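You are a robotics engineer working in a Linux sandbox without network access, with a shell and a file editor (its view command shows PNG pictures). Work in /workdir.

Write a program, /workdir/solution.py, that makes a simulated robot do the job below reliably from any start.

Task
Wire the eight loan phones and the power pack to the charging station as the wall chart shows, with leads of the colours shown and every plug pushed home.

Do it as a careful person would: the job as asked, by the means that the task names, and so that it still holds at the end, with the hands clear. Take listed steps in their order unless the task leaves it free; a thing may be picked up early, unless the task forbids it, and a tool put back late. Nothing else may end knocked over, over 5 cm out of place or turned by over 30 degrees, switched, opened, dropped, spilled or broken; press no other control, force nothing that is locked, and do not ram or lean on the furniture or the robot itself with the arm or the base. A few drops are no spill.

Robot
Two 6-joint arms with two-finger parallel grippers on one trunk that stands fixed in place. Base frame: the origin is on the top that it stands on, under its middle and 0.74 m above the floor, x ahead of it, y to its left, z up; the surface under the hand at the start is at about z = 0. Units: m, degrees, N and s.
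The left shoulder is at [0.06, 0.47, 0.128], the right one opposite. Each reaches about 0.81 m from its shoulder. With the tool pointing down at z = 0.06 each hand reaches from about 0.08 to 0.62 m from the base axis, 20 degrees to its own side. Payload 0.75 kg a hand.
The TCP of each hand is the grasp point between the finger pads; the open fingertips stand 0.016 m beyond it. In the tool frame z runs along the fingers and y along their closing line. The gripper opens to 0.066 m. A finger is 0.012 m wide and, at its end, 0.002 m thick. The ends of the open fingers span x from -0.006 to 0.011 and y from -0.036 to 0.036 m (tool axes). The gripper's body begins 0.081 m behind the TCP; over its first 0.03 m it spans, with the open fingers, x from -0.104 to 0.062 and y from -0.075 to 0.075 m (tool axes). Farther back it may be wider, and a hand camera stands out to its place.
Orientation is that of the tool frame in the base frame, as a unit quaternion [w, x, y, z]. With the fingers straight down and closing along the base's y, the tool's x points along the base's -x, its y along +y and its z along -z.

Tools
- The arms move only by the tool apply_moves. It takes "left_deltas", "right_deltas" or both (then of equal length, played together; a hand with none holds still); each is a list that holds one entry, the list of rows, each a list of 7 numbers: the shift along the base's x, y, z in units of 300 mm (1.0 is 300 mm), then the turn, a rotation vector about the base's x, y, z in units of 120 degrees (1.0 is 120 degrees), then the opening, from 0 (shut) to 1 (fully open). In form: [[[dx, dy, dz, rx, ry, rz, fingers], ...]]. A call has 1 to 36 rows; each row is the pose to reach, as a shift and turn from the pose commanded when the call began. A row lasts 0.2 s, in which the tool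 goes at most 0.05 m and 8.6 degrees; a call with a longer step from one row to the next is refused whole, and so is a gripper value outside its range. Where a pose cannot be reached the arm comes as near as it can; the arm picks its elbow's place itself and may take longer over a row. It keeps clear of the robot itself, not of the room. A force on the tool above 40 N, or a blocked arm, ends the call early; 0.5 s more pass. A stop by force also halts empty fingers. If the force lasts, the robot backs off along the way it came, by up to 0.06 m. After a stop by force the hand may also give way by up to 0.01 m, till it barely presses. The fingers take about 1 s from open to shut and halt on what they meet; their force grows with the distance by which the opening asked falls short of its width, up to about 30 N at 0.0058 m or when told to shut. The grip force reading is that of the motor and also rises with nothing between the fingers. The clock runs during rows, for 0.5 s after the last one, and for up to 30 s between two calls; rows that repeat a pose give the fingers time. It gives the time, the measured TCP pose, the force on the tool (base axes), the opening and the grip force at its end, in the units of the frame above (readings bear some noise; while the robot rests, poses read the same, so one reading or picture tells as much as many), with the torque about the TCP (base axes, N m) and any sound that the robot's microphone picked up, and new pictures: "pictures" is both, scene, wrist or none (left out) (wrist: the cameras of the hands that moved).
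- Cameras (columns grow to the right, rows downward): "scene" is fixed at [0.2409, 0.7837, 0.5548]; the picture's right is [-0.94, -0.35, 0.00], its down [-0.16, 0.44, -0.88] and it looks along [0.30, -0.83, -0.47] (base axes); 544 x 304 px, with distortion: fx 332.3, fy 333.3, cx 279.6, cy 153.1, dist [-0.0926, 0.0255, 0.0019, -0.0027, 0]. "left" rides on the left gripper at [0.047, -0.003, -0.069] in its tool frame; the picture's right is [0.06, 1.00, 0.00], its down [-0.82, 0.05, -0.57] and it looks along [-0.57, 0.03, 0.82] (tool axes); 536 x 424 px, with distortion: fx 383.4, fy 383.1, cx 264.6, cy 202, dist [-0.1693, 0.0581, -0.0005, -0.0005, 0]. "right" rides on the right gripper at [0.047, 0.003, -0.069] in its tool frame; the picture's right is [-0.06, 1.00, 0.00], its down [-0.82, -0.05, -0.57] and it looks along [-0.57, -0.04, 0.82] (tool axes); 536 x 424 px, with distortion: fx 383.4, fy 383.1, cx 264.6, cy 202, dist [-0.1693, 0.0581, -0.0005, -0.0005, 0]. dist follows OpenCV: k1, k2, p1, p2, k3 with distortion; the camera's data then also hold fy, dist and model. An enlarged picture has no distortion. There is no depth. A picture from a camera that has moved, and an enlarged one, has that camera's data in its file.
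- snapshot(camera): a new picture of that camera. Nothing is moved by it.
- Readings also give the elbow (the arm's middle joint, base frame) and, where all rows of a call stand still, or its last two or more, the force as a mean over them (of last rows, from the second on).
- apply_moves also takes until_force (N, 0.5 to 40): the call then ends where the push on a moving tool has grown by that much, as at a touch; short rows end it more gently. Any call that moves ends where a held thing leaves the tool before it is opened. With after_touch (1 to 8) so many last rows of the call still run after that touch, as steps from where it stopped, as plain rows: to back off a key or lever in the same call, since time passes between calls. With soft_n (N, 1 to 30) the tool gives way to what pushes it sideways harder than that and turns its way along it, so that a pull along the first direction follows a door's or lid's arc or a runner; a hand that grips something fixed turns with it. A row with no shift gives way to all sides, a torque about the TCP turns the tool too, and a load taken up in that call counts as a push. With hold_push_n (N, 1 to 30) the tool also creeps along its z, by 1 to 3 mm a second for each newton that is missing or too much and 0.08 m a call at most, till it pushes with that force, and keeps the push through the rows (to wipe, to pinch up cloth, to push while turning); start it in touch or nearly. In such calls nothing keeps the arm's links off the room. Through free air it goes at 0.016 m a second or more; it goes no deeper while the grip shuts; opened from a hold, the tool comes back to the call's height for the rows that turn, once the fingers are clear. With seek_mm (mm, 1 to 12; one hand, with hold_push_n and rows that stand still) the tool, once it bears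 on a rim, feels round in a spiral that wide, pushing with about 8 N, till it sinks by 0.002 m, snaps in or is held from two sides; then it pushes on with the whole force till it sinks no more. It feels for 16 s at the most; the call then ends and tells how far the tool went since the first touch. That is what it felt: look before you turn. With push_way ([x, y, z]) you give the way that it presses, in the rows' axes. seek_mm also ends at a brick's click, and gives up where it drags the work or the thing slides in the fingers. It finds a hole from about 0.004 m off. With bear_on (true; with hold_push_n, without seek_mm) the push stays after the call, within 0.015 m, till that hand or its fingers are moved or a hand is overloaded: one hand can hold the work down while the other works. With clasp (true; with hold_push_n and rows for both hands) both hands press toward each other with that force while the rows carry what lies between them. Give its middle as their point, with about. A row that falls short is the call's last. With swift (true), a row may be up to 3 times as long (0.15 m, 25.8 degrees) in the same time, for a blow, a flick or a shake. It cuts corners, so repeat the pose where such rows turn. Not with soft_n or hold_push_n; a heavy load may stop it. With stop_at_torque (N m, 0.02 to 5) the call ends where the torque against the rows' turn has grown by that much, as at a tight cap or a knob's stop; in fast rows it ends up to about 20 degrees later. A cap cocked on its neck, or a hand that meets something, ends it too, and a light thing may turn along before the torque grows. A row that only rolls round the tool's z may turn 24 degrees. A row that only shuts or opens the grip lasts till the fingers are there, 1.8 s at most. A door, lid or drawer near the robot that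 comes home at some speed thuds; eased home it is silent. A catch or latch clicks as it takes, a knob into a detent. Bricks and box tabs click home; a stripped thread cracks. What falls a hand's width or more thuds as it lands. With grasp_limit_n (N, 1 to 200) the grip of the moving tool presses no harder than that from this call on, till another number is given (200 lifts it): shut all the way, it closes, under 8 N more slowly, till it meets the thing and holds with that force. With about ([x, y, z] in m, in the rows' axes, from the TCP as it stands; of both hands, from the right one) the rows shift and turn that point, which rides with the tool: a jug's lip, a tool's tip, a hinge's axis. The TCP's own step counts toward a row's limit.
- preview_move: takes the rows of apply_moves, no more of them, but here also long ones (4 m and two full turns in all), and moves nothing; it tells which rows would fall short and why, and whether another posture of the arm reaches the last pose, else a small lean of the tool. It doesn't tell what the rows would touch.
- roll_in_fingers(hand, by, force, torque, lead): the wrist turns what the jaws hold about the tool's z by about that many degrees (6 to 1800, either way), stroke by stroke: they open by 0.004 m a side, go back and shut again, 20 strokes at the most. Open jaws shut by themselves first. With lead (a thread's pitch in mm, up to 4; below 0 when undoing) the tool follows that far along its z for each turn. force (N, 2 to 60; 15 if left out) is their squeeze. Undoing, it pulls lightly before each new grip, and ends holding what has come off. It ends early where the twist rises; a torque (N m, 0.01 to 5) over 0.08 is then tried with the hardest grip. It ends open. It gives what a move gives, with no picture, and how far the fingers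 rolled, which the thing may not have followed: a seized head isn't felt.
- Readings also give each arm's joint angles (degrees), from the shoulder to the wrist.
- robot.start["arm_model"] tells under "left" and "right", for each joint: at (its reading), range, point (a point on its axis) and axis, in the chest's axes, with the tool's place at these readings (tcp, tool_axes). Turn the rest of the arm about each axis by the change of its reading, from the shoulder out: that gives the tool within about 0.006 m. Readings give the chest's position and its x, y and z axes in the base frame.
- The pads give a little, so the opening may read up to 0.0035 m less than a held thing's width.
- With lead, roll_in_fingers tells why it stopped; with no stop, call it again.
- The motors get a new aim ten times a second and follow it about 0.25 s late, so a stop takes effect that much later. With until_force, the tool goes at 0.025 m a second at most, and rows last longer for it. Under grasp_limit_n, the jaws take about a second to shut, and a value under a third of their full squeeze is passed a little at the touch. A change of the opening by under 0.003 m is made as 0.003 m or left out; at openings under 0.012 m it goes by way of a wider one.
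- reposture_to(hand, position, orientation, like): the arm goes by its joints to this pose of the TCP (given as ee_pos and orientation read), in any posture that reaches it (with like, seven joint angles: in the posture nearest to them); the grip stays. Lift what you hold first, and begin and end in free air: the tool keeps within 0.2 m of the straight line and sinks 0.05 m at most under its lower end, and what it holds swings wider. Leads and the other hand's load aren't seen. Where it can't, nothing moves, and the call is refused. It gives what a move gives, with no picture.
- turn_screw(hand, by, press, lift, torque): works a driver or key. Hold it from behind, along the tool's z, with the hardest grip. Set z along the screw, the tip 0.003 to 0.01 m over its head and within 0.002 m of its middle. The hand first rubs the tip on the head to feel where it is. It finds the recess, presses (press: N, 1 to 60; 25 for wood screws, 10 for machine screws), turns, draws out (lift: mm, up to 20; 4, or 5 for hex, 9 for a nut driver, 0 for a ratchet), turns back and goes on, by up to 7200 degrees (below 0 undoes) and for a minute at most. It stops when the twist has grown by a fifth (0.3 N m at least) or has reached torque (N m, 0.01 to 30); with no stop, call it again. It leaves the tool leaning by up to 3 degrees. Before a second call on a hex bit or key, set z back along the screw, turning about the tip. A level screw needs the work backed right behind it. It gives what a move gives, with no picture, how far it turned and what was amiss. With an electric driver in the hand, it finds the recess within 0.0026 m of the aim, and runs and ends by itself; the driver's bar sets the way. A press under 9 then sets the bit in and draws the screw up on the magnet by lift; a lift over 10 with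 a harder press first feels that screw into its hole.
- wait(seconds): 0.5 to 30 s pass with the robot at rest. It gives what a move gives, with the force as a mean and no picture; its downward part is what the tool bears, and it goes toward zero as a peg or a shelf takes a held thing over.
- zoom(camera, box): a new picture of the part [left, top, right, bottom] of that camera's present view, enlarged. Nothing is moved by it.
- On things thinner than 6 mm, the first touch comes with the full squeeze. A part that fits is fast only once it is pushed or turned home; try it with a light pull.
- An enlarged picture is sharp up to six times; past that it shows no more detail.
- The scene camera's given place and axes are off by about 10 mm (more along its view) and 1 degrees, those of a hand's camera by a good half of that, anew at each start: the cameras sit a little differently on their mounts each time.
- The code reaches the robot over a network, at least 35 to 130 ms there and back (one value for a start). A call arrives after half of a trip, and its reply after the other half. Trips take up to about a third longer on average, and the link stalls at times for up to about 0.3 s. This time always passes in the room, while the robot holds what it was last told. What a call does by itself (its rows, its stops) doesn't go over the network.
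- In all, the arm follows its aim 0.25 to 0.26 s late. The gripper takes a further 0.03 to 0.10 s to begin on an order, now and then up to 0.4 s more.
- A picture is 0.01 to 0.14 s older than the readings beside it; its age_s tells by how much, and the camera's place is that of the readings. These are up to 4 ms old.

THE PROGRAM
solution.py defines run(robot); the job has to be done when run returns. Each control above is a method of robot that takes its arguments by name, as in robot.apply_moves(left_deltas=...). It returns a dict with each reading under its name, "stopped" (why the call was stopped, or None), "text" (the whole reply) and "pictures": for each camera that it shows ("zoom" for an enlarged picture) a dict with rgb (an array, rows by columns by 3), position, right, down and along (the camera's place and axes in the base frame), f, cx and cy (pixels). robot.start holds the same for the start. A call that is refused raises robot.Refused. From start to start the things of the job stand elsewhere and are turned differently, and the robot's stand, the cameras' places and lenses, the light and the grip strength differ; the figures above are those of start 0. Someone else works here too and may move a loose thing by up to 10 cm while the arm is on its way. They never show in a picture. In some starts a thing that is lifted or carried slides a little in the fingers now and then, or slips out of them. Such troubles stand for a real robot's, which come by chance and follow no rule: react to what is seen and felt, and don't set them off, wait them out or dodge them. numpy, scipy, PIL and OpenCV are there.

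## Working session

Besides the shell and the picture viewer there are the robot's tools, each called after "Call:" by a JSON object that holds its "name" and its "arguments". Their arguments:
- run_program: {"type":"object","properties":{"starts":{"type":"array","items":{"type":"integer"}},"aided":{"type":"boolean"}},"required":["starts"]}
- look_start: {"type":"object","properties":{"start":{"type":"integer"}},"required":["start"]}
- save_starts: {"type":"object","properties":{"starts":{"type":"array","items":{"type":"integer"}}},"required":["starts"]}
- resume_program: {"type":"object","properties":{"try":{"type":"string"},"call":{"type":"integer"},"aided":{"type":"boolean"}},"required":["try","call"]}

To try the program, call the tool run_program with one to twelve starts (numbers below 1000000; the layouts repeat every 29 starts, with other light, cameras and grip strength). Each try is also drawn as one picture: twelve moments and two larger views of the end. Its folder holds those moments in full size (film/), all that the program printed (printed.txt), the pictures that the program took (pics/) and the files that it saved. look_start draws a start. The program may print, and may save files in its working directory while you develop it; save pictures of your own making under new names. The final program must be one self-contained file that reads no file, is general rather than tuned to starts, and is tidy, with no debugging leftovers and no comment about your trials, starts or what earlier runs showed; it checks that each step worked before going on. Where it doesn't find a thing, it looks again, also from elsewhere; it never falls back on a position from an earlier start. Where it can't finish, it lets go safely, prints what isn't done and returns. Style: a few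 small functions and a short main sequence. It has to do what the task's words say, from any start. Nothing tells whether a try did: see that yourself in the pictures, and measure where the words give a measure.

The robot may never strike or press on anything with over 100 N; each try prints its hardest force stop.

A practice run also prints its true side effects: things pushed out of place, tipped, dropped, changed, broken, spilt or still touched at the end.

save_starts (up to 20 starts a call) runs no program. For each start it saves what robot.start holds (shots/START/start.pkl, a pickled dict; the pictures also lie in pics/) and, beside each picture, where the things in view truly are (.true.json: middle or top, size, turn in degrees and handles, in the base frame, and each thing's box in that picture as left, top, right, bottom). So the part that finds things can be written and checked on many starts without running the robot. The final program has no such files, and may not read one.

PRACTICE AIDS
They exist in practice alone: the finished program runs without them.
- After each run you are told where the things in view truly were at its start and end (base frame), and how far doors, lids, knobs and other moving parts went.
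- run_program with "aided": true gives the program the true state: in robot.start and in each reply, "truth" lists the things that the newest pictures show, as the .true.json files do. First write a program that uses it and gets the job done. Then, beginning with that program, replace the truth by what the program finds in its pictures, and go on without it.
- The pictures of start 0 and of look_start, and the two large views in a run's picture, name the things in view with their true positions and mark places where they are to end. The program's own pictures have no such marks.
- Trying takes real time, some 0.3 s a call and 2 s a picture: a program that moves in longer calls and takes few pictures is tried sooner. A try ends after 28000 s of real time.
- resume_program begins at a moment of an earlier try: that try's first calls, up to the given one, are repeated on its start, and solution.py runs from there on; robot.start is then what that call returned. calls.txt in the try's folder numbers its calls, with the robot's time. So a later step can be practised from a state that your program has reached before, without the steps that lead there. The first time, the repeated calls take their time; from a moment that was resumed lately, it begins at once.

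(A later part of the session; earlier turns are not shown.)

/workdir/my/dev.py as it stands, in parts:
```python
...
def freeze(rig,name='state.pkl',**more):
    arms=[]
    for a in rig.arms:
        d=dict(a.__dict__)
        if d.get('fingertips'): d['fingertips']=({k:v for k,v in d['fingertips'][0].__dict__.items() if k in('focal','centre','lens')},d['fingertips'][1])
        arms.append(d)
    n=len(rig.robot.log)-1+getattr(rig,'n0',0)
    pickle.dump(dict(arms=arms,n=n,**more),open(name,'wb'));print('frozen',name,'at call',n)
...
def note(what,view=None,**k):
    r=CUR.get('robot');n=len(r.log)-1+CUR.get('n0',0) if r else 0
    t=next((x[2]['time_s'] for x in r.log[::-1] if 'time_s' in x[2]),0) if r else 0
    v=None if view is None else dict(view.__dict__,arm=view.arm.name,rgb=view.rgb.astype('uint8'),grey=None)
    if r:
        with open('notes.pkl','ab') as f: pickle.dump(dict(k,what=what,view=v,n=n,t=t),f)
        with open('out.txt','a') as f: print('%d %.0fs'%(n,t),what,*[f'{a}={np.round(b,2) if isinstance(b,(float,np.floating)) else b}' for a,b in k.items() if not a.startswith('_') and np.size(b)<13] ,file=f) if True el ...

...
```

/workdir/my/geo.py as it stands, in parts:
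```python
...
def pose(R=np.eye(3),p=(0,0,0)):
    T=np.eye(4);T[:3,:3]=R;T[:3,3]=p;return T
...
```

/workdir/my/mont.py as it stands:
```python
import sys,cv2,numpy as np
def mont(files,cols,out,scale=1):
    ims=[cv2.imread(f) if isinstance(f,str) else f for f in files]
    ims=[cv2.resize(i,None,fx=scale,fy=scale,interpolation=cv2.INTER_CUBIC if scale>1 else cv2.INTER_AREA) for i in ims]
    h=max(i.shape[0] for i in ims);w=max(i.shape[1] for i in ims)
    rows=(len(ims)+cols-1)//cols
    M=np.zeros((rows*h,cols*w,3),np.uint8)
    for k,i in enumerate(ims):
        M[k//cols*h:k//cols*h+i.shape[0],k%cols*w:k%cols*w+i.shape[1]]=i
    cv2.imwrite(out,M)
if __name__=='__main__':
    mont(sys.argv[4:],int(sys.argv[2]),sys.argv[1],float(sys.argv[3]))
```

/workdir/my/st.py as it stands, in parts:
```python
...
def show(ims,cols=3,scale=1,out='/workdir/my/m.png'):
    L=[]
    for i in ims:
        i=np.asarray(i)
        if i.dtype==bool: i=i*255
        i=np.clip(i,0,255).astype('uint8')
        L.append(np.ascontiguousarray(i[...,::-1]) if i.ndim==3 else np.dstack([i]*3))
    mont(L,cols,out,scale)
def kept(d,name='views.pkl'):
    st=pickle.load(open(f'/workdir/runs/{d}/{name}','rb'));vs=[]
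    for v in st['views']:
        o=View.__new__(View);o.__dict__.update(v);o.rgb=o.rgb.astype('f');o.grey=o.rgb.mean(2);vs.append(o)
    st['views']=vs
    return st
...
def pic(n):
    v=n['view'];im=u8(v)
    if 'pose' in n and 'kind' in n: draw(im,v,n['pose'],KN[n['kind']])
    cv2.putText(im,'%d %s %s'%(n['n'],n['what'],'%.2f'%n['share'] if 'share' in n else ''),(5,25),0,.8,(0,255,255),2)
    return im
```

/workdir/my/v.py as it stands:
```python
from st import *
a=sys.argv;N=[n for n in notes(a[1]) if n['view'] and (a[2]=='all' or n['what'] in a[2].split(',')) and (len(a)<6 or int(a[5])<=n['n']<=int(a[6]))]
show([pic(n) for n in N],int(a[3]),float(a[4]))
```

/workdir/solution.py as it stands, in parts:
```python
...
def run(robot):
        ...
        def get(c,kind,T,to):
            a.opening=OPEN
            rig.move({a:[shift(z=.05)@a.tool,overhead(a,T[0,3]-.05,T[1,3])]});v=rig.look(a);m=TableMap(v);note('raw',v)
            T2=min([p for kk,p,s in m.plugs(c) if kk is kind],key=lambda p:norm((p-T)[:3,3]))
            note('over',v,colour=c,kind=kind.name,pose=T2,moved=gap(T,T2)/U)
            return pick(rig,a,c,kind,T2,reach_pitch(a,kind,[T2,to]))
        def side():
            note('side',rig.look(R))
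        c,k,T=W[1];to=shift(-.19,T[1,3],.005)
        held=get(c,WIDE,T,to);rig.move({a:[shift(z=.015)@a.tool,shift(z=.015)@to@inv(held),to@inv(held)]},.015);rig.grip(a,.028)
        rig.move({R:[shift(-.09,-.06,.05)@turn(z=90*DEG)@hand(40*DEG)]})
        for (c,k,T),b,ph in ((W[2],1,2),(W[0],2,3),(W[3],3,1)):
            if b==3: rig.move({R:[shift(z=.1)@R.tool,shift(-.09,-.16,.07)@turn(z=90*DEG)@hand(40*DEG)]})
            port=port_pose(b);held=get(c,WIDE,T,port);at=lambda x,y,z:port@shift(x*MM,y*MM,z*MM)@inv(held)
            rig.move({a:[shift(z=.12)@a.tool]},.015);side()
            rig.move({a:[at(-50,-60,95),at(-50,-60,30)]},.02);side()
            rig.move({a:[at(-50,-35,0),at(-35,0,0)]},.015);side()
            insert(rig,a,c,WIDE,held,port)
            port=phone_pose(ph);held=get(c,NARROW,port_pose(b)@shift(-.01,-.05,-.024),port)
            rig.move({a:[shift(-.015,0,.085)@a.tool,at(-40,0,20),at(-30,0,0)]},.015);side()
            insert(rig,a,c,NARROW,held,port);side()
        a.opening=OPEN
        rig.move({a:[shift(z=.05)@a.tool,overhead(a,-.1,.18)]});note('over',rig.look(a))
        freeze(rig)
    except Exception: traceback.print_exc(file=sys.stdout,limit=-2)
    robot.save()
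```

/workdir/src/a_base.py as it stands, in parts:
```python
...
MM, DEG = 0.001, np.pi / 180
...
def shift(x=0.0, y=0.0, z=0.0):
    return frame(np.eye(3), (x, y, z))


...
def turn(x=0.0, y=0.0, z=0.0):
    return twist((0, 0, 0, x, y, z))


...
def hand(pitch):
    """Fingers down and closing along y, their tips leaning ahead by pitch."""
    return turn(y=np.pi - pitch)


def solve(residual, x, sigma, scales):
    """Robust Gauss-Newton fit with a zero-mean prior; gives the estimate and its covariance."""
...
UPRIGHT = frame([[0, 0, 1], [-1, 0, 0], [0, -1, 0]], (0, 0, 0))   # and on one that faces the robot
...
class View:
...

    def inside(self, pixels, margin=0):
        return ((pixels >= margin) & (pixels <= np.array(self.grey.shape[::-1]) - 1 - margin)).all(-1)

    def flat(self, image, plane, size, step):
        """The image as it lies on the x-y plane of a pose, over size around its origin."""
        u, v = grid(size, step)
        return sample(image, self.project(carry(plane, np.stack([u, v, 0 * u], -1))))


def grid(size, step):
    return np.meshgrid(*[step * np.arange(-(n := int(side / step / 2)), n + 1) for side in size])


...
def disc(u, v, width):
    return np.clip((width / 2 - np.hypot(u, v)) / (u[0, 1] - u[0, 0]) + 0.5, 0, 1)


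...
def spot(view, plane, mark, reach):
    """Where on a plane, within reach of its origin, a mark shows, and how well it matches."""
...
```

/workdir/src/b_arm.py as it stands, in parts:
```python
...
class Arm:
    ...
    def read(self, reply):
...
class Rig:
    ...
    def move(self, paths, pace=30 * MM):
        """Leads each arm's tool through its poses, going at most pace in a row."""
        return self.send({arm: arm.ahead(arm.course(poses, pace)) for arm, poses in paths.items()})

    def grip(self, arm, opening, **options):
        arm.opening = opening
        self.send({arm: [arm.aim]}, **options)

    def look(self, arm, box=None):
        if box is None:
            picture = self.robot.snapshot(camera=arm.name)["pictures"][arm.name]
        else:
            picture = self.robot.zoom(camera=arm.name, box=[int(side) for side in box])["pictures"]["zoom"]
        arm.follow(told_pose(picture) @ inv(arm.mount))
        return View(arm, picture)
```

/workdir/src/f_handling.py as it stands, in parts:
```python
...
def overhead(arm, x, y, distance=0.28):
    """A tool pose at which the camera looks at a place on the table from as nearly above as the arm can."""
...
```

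```bash
cd /workdir && grep -v ' fit \| raw\| side' runs/022_start21/out.txt; cd my; python v.py 022_start21 raw,side,fit 5 .7
```

```text
55 59s over colour=red kind=wide moved=[1.64 0.37 0.15 0.   0.   6.  ]
58 64s down miss=[-0.96  1.31  1.62 -0.16 -0.16 -0.26]
60 65s grasp width=14.9 moved=[ 0.12  2.04  0.21 -0.18 -0.1   0.15] inhand=[ 0.07  0.47  1.   -0.02  0.03 -0.47]
65 77s over colour=white kind=wide moved=[-0.19 -1.31  0.15  0.    0.    0.  ]
68 82s down miss=[-0.85  1.31  0.2  -0.2  -0.1  -0.18]
70 83s grasp width=14.9 moved=[ 1.25  1.66 -0.29 -0.17 -1.1  -0.32] inhand=[-0.66  0.35  1.07  0.03 -0.76  0.13]
78 91s before slip=[ 0.29 -0.02 -0.15 -0.19 -0.19 -0.17] port=[0.   0.27 0.48] score=0.949999988079071
79 94s peck want=(0, 0) at=[ 1.1   1.18  2.68 -0.25 -0.27 -0.02] force=[-19.7   9.9   3.4]
80 95s push F=12 at=[ 1.24  1.24  2.54 -0.07 -0.15 -0.2 ] force=[-30.5  10.7   7. ] snap=False
81 97s peck want=(0, -1.2) at=[ 2.02  1.27 -0.57 -0.1  -0.07  0.03] force=[-20.   11.3  -0.6]
82 98s push F=12 at=[ 5.07  0.69 -0.62 -0.01 -0.32 -0.53] force=[-21.5   8.6  -1.5] snap=False
83 99s    reply text=heard: snap
83 99s push F=16 at=[10.25  1.05  0.08 -0.03 -0.83 -0.54] force=[-27.2  10.9  -3.9] snap=True
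85 100s seated at=[10.74  0.53  0.53 -0.06 -0.84 -0.44] seen=[ 1.29  0.48  0.13  0.18  0.75 -0.33]
89 106s over colour=white kind=narrow moved=[-62.91  81.94  -0.37   0.     0.     6.  ]
92 111s down miss=[-1.52  0.93  1.31  0.04  0.01 -0.23]
94 112s grasp width=11.4 moved=[ 0.18  2.08  0.14  0.24 -0.48  0.12] inhand=[ 0.24  0.35  1.24 -0.33 -0.11 -0.19]
98 118s before slip=[ 0.06  0.02 -0.02 -0.06 -0.19  0.03] port=[ 0.   -0.17  0.41] score=0.9700000286102295
99 120s peck want=(0, 0) at=[ 1.08  1.44 -0.07  0.09 -0.19  0.01] force=[-20.2  11.2  -1.1]
100 122s push F=12 at=[ 3.36  0.77  0.55  0.23 -0.52 -0.2 ] force=[-25.5  11.9  -0.4] snap=False
101 123s    reply text=heard: snap
101 123s push F=16 at=[ 7.27  1.14  0.83  0.34 -0.64 -0.73] force=[-31.3  12.4  -1.7] snap=True
103 124s seated at=[ 7.67  0.47  1.31  0.32 -0.64 -0.64] seen=[ 2.06  0.6   0.7   0.33 -1.75 -0.52]
108 129s over colour=white kind=wide moved=[10.99  5.63  0.15  0.    0.   60.  ]
111 136s down miss=[-0.59  0.69  1.46  0.28 -0.06 -0.1 ]
113 137s grasp width=14.6 moved=[-1.75  0.28 -0.08  0.16  0.56 -0.26] inhand=[ 3.65  0.17  0.15 -0.38  0.46  0.31]
121 146s before slip=[-0.18  0.02 -2.83 -0.35  3.76  0.2 ] port=[0.   0.23 0.36] score=0.9300000071525574
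122 149s peck want=(0, 0) at=[ 1.65  0.83  0.79  0.01 -0.22 -0.41] force=[-15.1   8.3   0.5]
123 150s push F=12 at=[ 4.04  0.78  0.5   0.3  -0.47 -0.68] force=[-24.4  13.5  -0.3] snap=False
124 151s    reply text=heard: snap
124 151s push F=16 at=[ 8.31  1.05  1.    0.23 -0.57 -0.47] force=[-23.8   6.2   0. ] snap=True
126 152s seated at=[ 8.92  0.23  1.85  0.1  -0.77 -0.42] seen=[ 0.32  0.31  1.05 -0.15  1.31 -0.41]
130 158s over colour=white kind=narrow moved=[ 7.83 55.45 -0.37  0.    0.    0.  ]
133 163s down miss=[-11.84  -5.31   3.27  -0.66   0.44  -1.17]
135 164s grasp width=12.8 moved=[-4.9   1.42 -0.48  3.33  3.   -1.18] inhand=[-4.6  12.39  5.87 -3.85  3.2   0.92]
```

View /workdir/my/m.png

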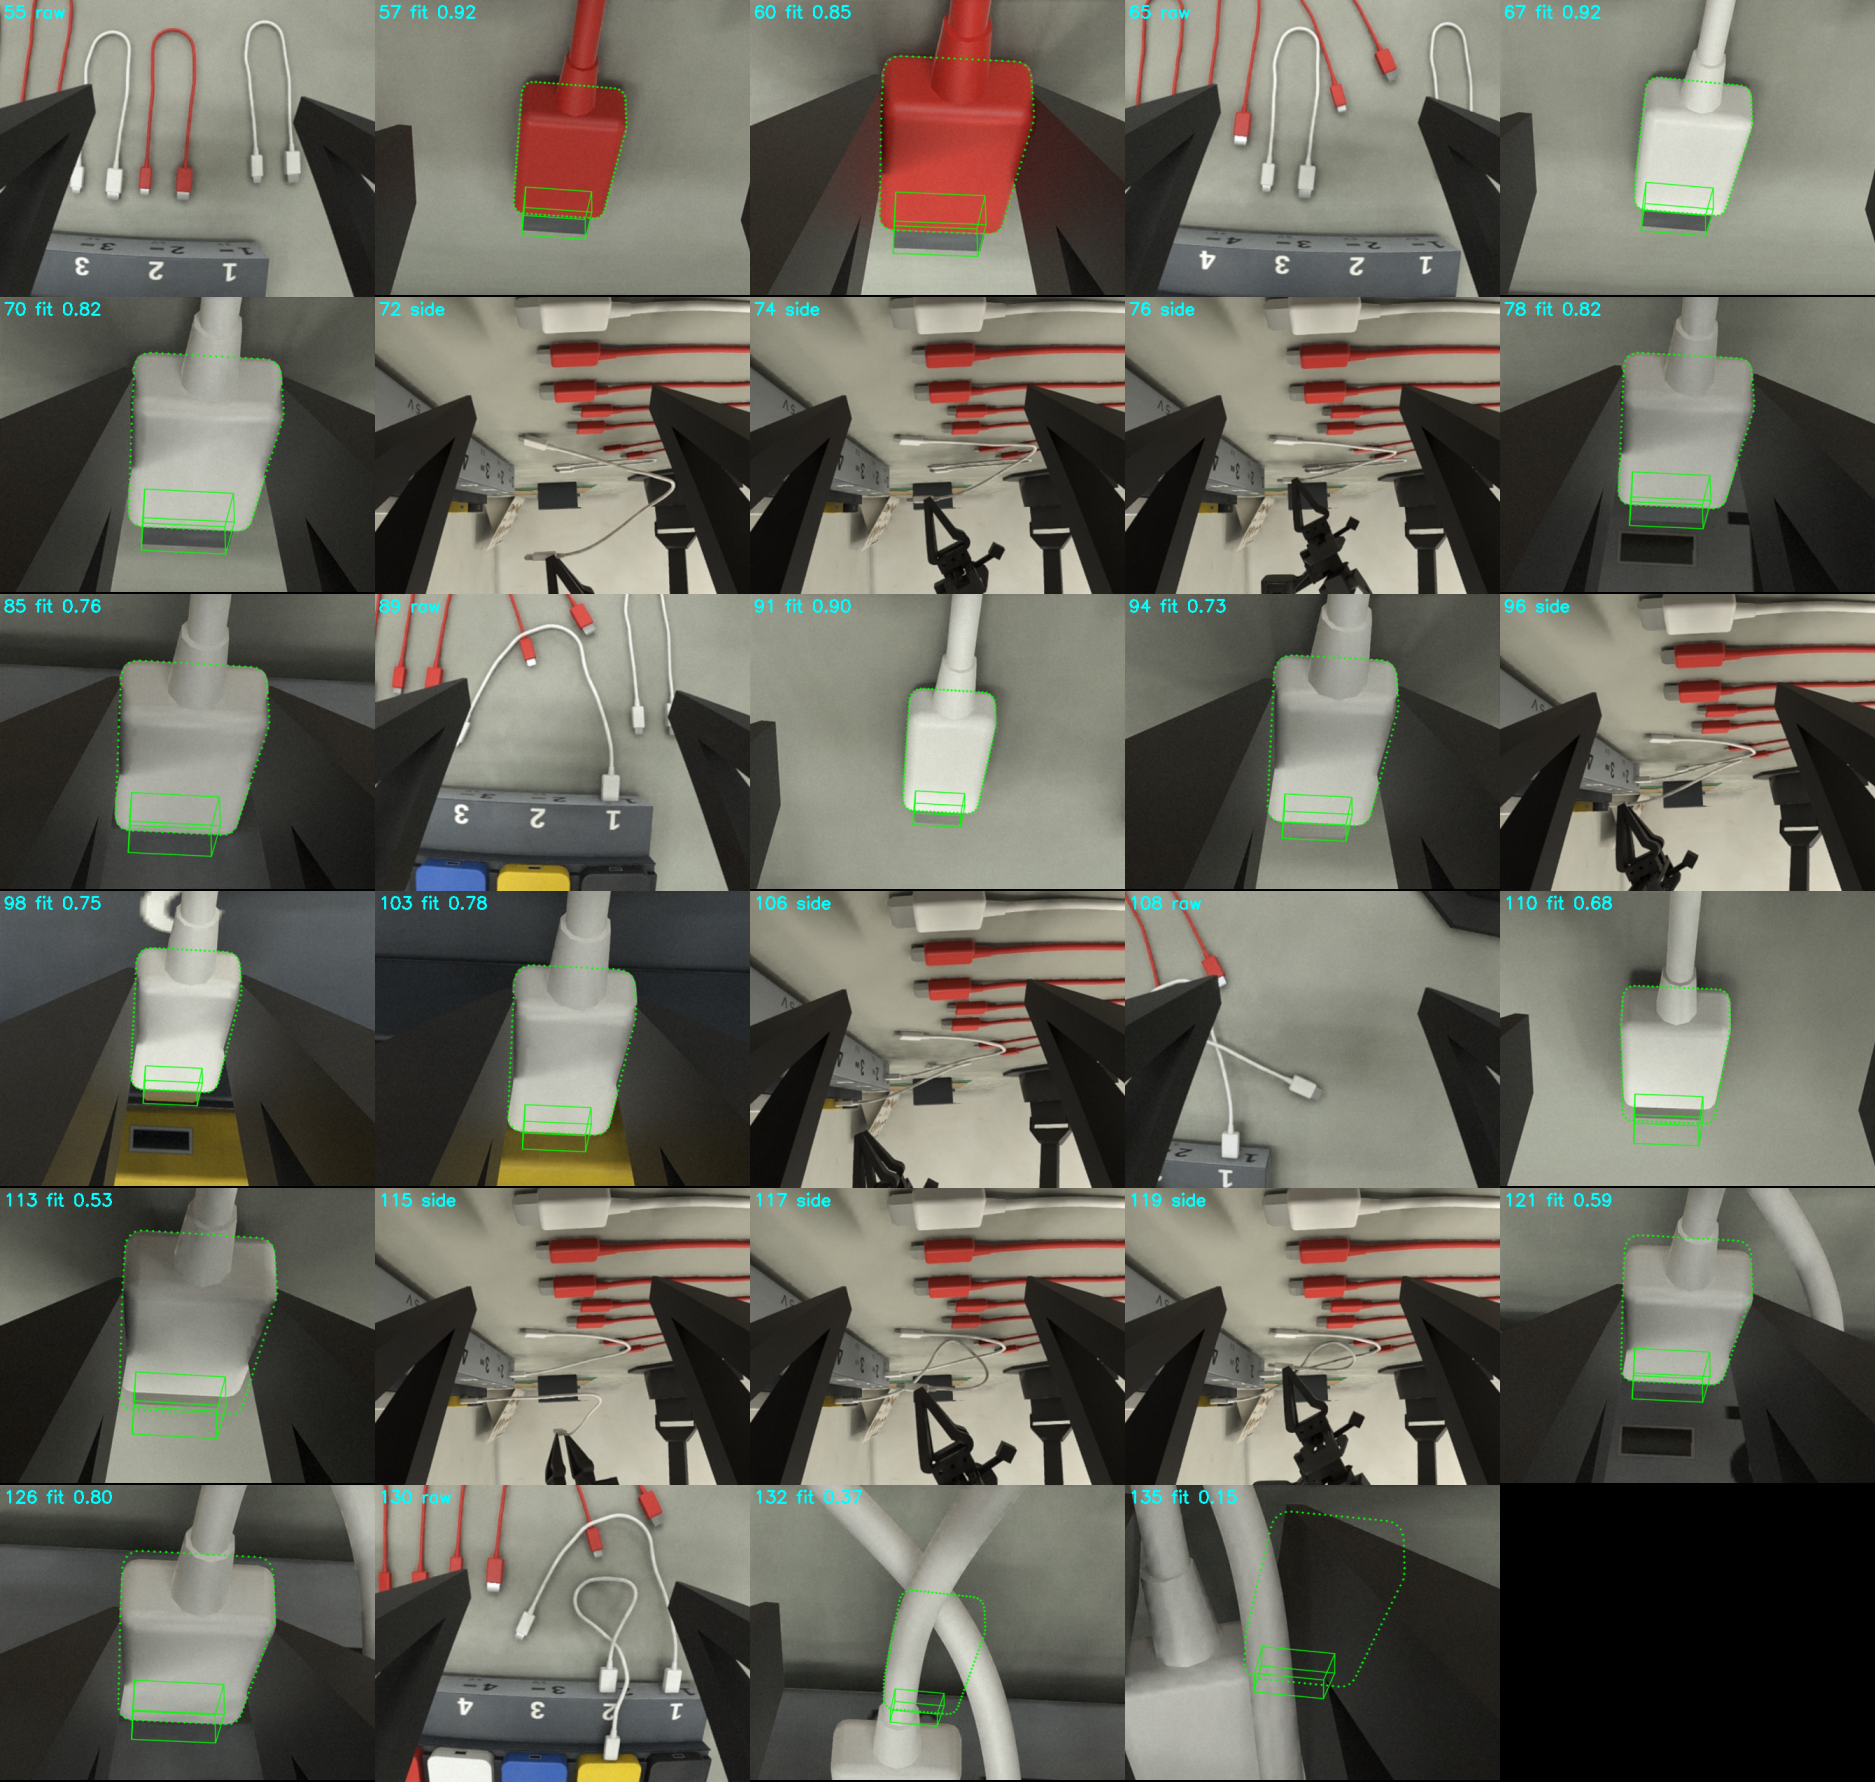

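```bash
cd /workdir && python - <<'E'
s=open('solution.py').read()
i,j=s.index("        c,k,T=W[1];to="),s.index("        freeze(rig)")
s=s[:i]+'''        for (c,k,T),y,yr in ((W[0],.33,.02),(W[1],.25,-.05)):
            rig.move({R:[shift(-.13,yr,.15)@turn(z=90*DEG)@hand(50*DEG)]})
            port=shift(0,y,.028);held=get(c,WIDE,T,port);at=lambda x,y,z:port@shift(x*MM,y*MM,z*MM)@inv(held)
            rig.move({a:[shift(z=.17)@a.tool]},.015);side()
            rig.move({a:[shift(z=.07)@a.tool]},.015);side()
            rig.move({a:[at(-70,0,210)]},.02);side()
            rig.move({a:[at(-70,0,130)]},.02);side()
            rig.move({a:[at(-70,0,60)]},.02);side()
            rig.move({a:[at(-70,90,0),at(-70,90,-23)]},.015);rig.grip(a,.028);a.opening=OPEN
            rig.move({a:[shift(z=.05)@a.tool,overhead(a,-.12,y+.04)]});note('raw',rig.look(a))
        rig.move({R:[shift(-.15,-.3,.2)@hand(0)]})
        for x,y in ((-.05,.55),(-.33,.24)):
            try: rig.move({b:[overhead(b,x,b.side*y+.04)] for b in rig.arms})
            except Trouble: print('no',x,y);continue
            for b in rig.arms: note('raw',rig.look(b))
'''+s[j:]
open('solution.py','w').write(s)
s=open('my/st.py').read()
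s=s.replace("    cv2.putText(im,'%d %s","    if n['what'] in('side','raw','over'): im=np.ascontiguousarray(im[::-1,::-1])\n    cv2.putText(im,'%d %s")
open('my/st.py','w').write(s)
E
```

```text
(no output)
```

Call:
{"name": "resume_program", "arguments": {"try": "018_start21", "call": 52}}

```text
start 21: the program ran to its end; ended at 123 s after 52 calls; force stops 0; side effects: none; picture: runs/023_start21/film.png
truly, at the start (base frame, m): white lead middle [0.25, 0.247, 0.002]; wide plug middle [0.338, 0.282, 0.004], turned -81.0 degrees; narrow plug middle [0.344, 0.242, 0.004], turned -81.0 degrees; red lead middle [0.275, 0.145, 0.002]; wide plug middle [0.368, 0.168, 0.004], turned -88.0 degrees; narrow plug middle [0.369, 0.128, 0.004], turned -88.0 degrees; white lead middle [0.283, 0.075, 0.002]; wide plug middle [0.376, 0.096, 0.004], turned -90.0 degrees; narrow plug middle [0.376, 0.056, 0.004], turned -90.0 degrees; red lead middle [0.236, 0.004, 0.002]; wide plug middle [0.329, 0.025, 0.004], turned -90.0 degrees; narrow plug middle [0.328, -0.015, 0.004], turned -90.0 degrees; red lead middle [0.256, -0.077, 0.002]; wide plug middle [0.348, -0.052, 0.004], turned -87.0 degrees; narrow plug middle [0.35, -0.092, 0.004], turned -87.0 degrees; white lead middle [0.262, -0.149, 0.002]
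truly, at the end (base frame, m): white lead middle [0.255, 0.3, 0.002]; wide plug middle [0.341, 0.357, 0.005], turned -77.0 degrees; red lead middle [0.26, 0.213, 0.003]; wide plug middle [0.346, 0.277, 0.005], turned -76.0 degrees; narrow plug middle [0.348, 0.142, 0.004], turned -115.0 degrees; white lead middle [0.283, 0.075, 0.002]; wide plug middle [0.376, 0.096, 0.004], turned -90.0 degrees; narrow plug middle [0.376, 0.056, 0.004], turned -90.0 degrees; red lead middle [0.236, 0.004, 0.002]; wide plug middle [0.329, 0.025, 0.004], turned -90.0 degrees; narrow plug middle [0.328, -0.015, 0.004], turned -90.0 degrees; red lead middle [0.256, -0.077, 0.002]; wide plug middle [0.348, -0.052, 0.004], turned -87.0 degrees; narrow plug middle [0.35, -0.092, 0.004], turned -87.0 degrees; white lead middle [0.262, -0.149, 0.002]; wide plug middle [0.354, -0.124, 0.004], turned -87.0 degrees
frozen state.pkl at call 104
real 85 cpu 2
```

```bash
cd /workdir && grep 'reply' runs/023_start21/out.txt; cd my; python v.py 023_start21 raw,side 7 .52
```

```text
(no output)
```

View /workdir/my/m.png

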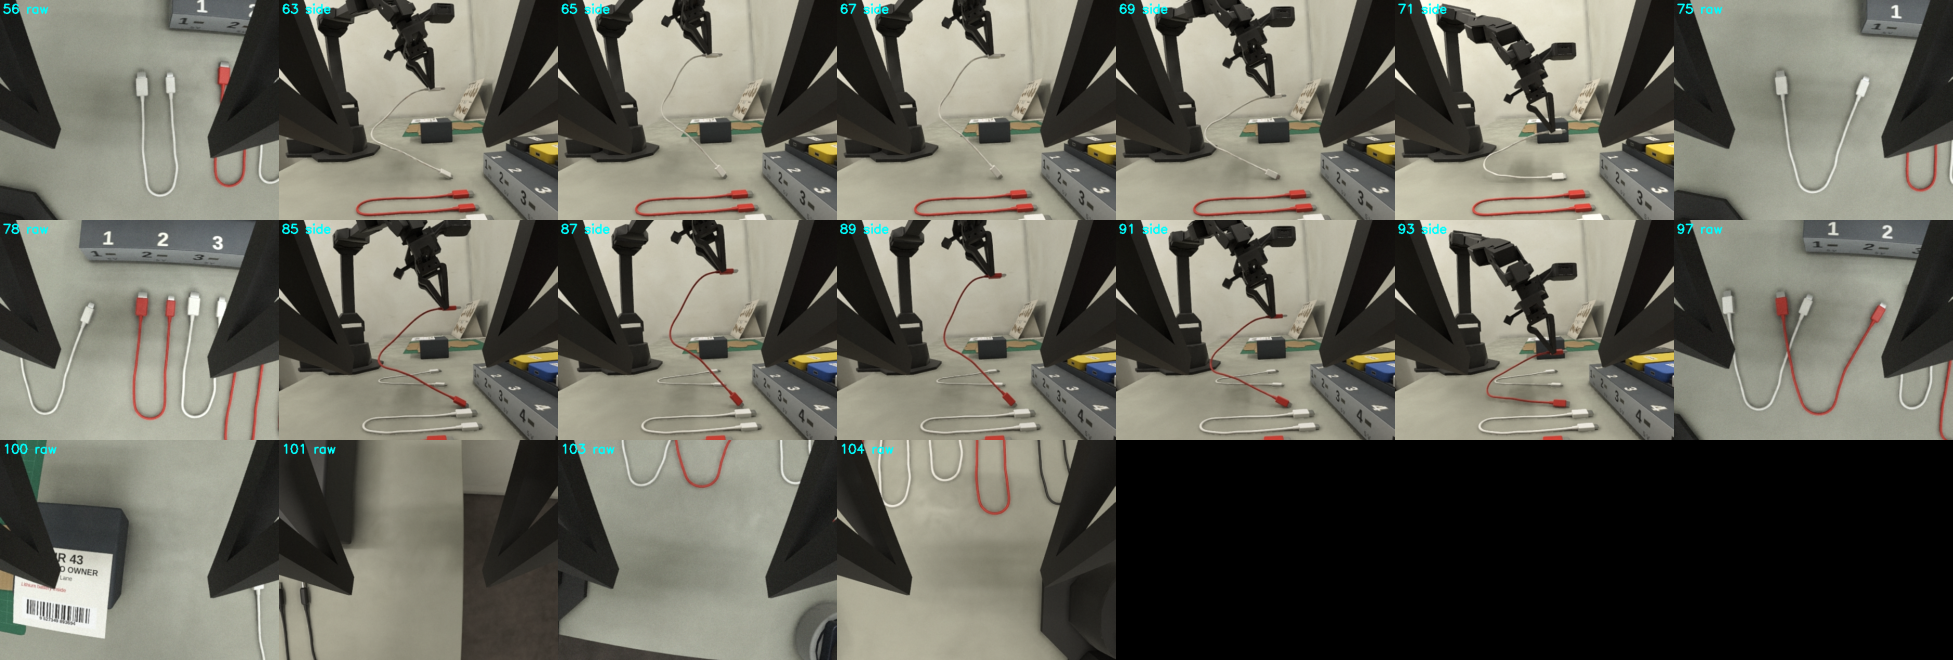

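```bash
cd /workdir/my && cat > t1.py <<'E'
from st import *
ims=[]
for s in (4,6,21):
    vs=kept(f'018_start{s}')['views'][:6]
    ims+=[255*(v.rgb[::-1,::-1]/255)**.7 for v in vs]
show(ims,6,.6)
E
python t1.py
```

```text
(no output)
```

View /workdir/my/m.png

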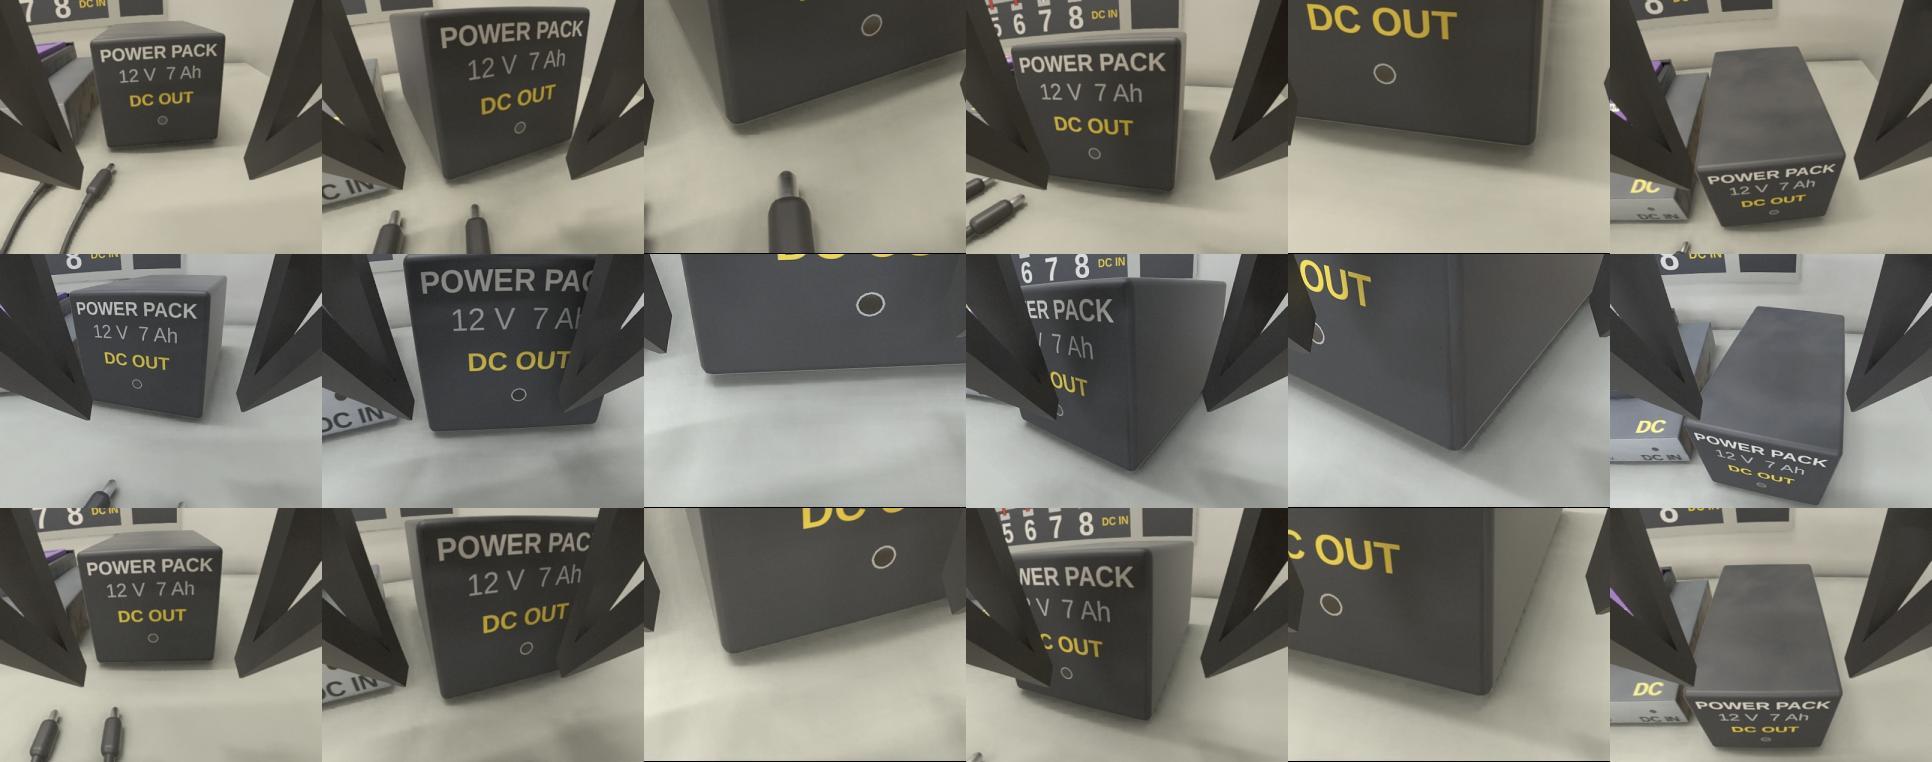

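```bash
cd /workdir && python - <<'E'
s=open('src/a_base.py').read()
s=s.replace('''    def inside(self, pixels''','''    def at_height(self, points, z):
        """Where the sight lines through points reach a height."""
        eye = self.pose[:3, 3]
        return eye + (points - eye) * (z - eye[2]) / (points - eye)[..., 2:]

    def inside(self, pixels''')
open('src/a_base.py','w').write(s)
E
cd my && cat > t1.py <<'E'
from st import *
RING=(14,14),lambda u,v: disc(u,v,8)-disc(u,v,6.6)
ims=[]
for s in (4,5,6,21):
    vs=kept(f'018_start{s}')['views'][:6]
    v=vs[5];pl=shift(0,-.38,.045);im=v.flat(v.rgb,pl,(.2,.16),.0005)
    m=(im[...,0]-im[...,2])>40;u,w=grid((.2,.16),.0005);P=np.c_[u[m],w[m]-.38];c=P.mean(0);d=np.linalg.svd(P-c,full_matrices=False)[2][0];yaw=np.arctan(-d[0]/d[1])
    T=shift(*c,.026)@turn(z=yaw);A=np.zeros((3,3));b=np.zeros(3);R=[]
    for v in vs:
        p,sc=spot(v,T@UPRIGHT,RING,.009)
        if sc>.5:
            e=v.pose[:3,3];d=(p-e)/norm(p-e);M=np.eye(3)-np.outer(d,d);A+=M;b+=M@e;R.append((M,e,sc))
    X=np.linalg.solve(A,b);print(s,c,yaw/DEG,X/MM,[(round(norm(M@(X-e))/MM,2),round(float(sc),2)) for M,e,sc in R])
    T=shift(*X)@turn(z=yaw)
    for k in (0,5): ims.append(vs[k].flat(vs[k].rgb,T@shift(z=.025)@UPRIGHT,(.11,.11),.00025)*1.4)
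show(ims,4,1)
E
python t1.py
```

```text
4 [-0.01 -0.37] 3.604704001185268 [  -7.26 -370.97   28.3 ] [(np.float64(0.09), 0.9), (np.float64(0.24), 0.92), (np.float64(0.14), 0.94), (np.float64(0.18), 0.96), (np.float64(0.26), 0.97), (np.float64(0.05), 0.78)]
5 [ 0.01 -0.36] -15.658910017421508 [  11.89 -361.59   27.98] [(np.float64(0.17), 0.9), (np.float64(0.14), 0.92), (np.float64(0.19), 0.89), (np.float64(0.08), 0.87), (np.float64(0.15), 0.83)]
6 [-0.03 -0.36] -16.2724283905796 [ -32.59 -355.41   24.11] [(np.float64(4.69), 0.95), (np.float64(0.68), 0.78), (np.float64(0.62), 0.74), (np.float64(1.42), 0.5), (np.float64(1.49), 0.54), (np.float64(4.19), 0.83)]
21 [-0.03 -0.36] -3.1843377734917877 [ -29.21 -364.62   28.36] [(np.float64(0.38), 0.95), (np.float64(0.24), 0.96), (np.float64(0.17), 0.97), (np.float64(0.28), 0.95), (np.float64(0.34), 0.97), (np.float64(0.38), 0.73)]
```

View /workdir/my/m.png

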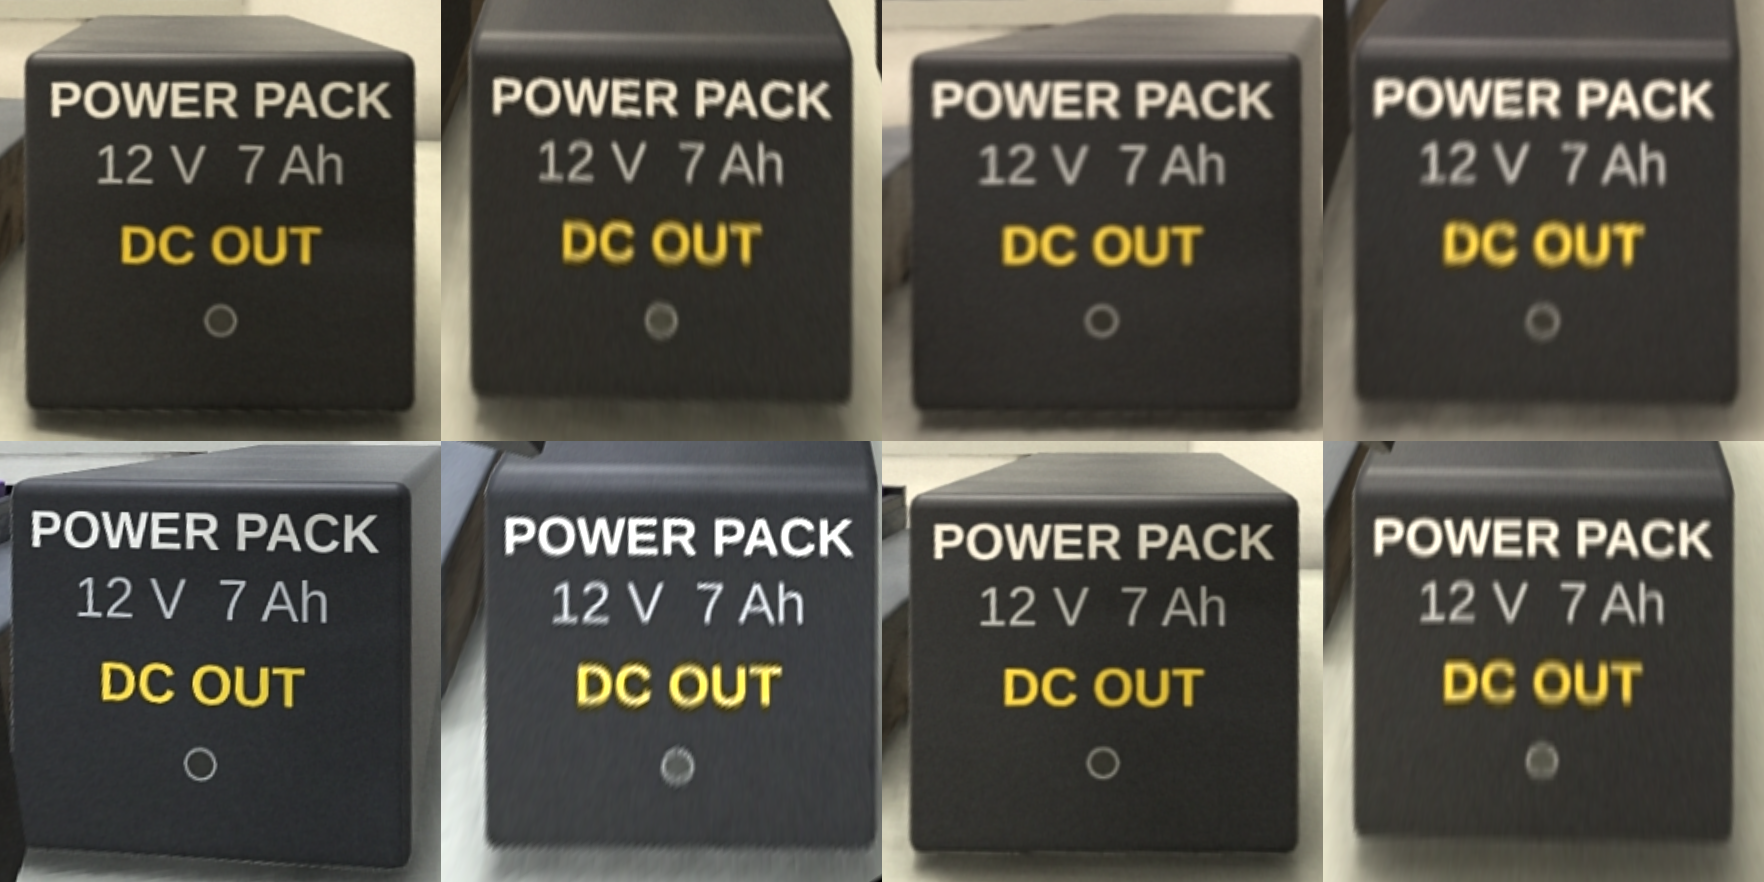

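```bash
cd /workdir/my && cat > t1.py <<'E'
from st import *
ims=[]
for s in (4,5,6,21):
    L,R=kept(f'018_start{s}')['views'][6:8];best=[]
    for x in np.arange(.2,.42,.002):
        pl=shift(x,.015,.16)@UPRIGHT;a,b=[v.flat(v.grey,pl,(.05,.2),.001) for v in(L,R)]
        best.append((np.corrcoef(a.ravel(),b.ravel())[0,1],x))
    c,x=max(best);print(s,c,x)
    pl=shift(x,.015,.17)@UPRIGHT;a,b=[v.flat(v.rgb,pl,(.9,.32),.001) for v in(L,R)];a[:,450:]=b[:,450:];ims.append(a)
show(ims,2,1)
E
python t1.py
```

```text
4 0.9667002549697895 0.2940000000000001
5 0.42765958319663777 0.3040000000000001
6 0.523349422224591 0.2920000000000001
21 0.7428376297987612 0.3000000000000001
```

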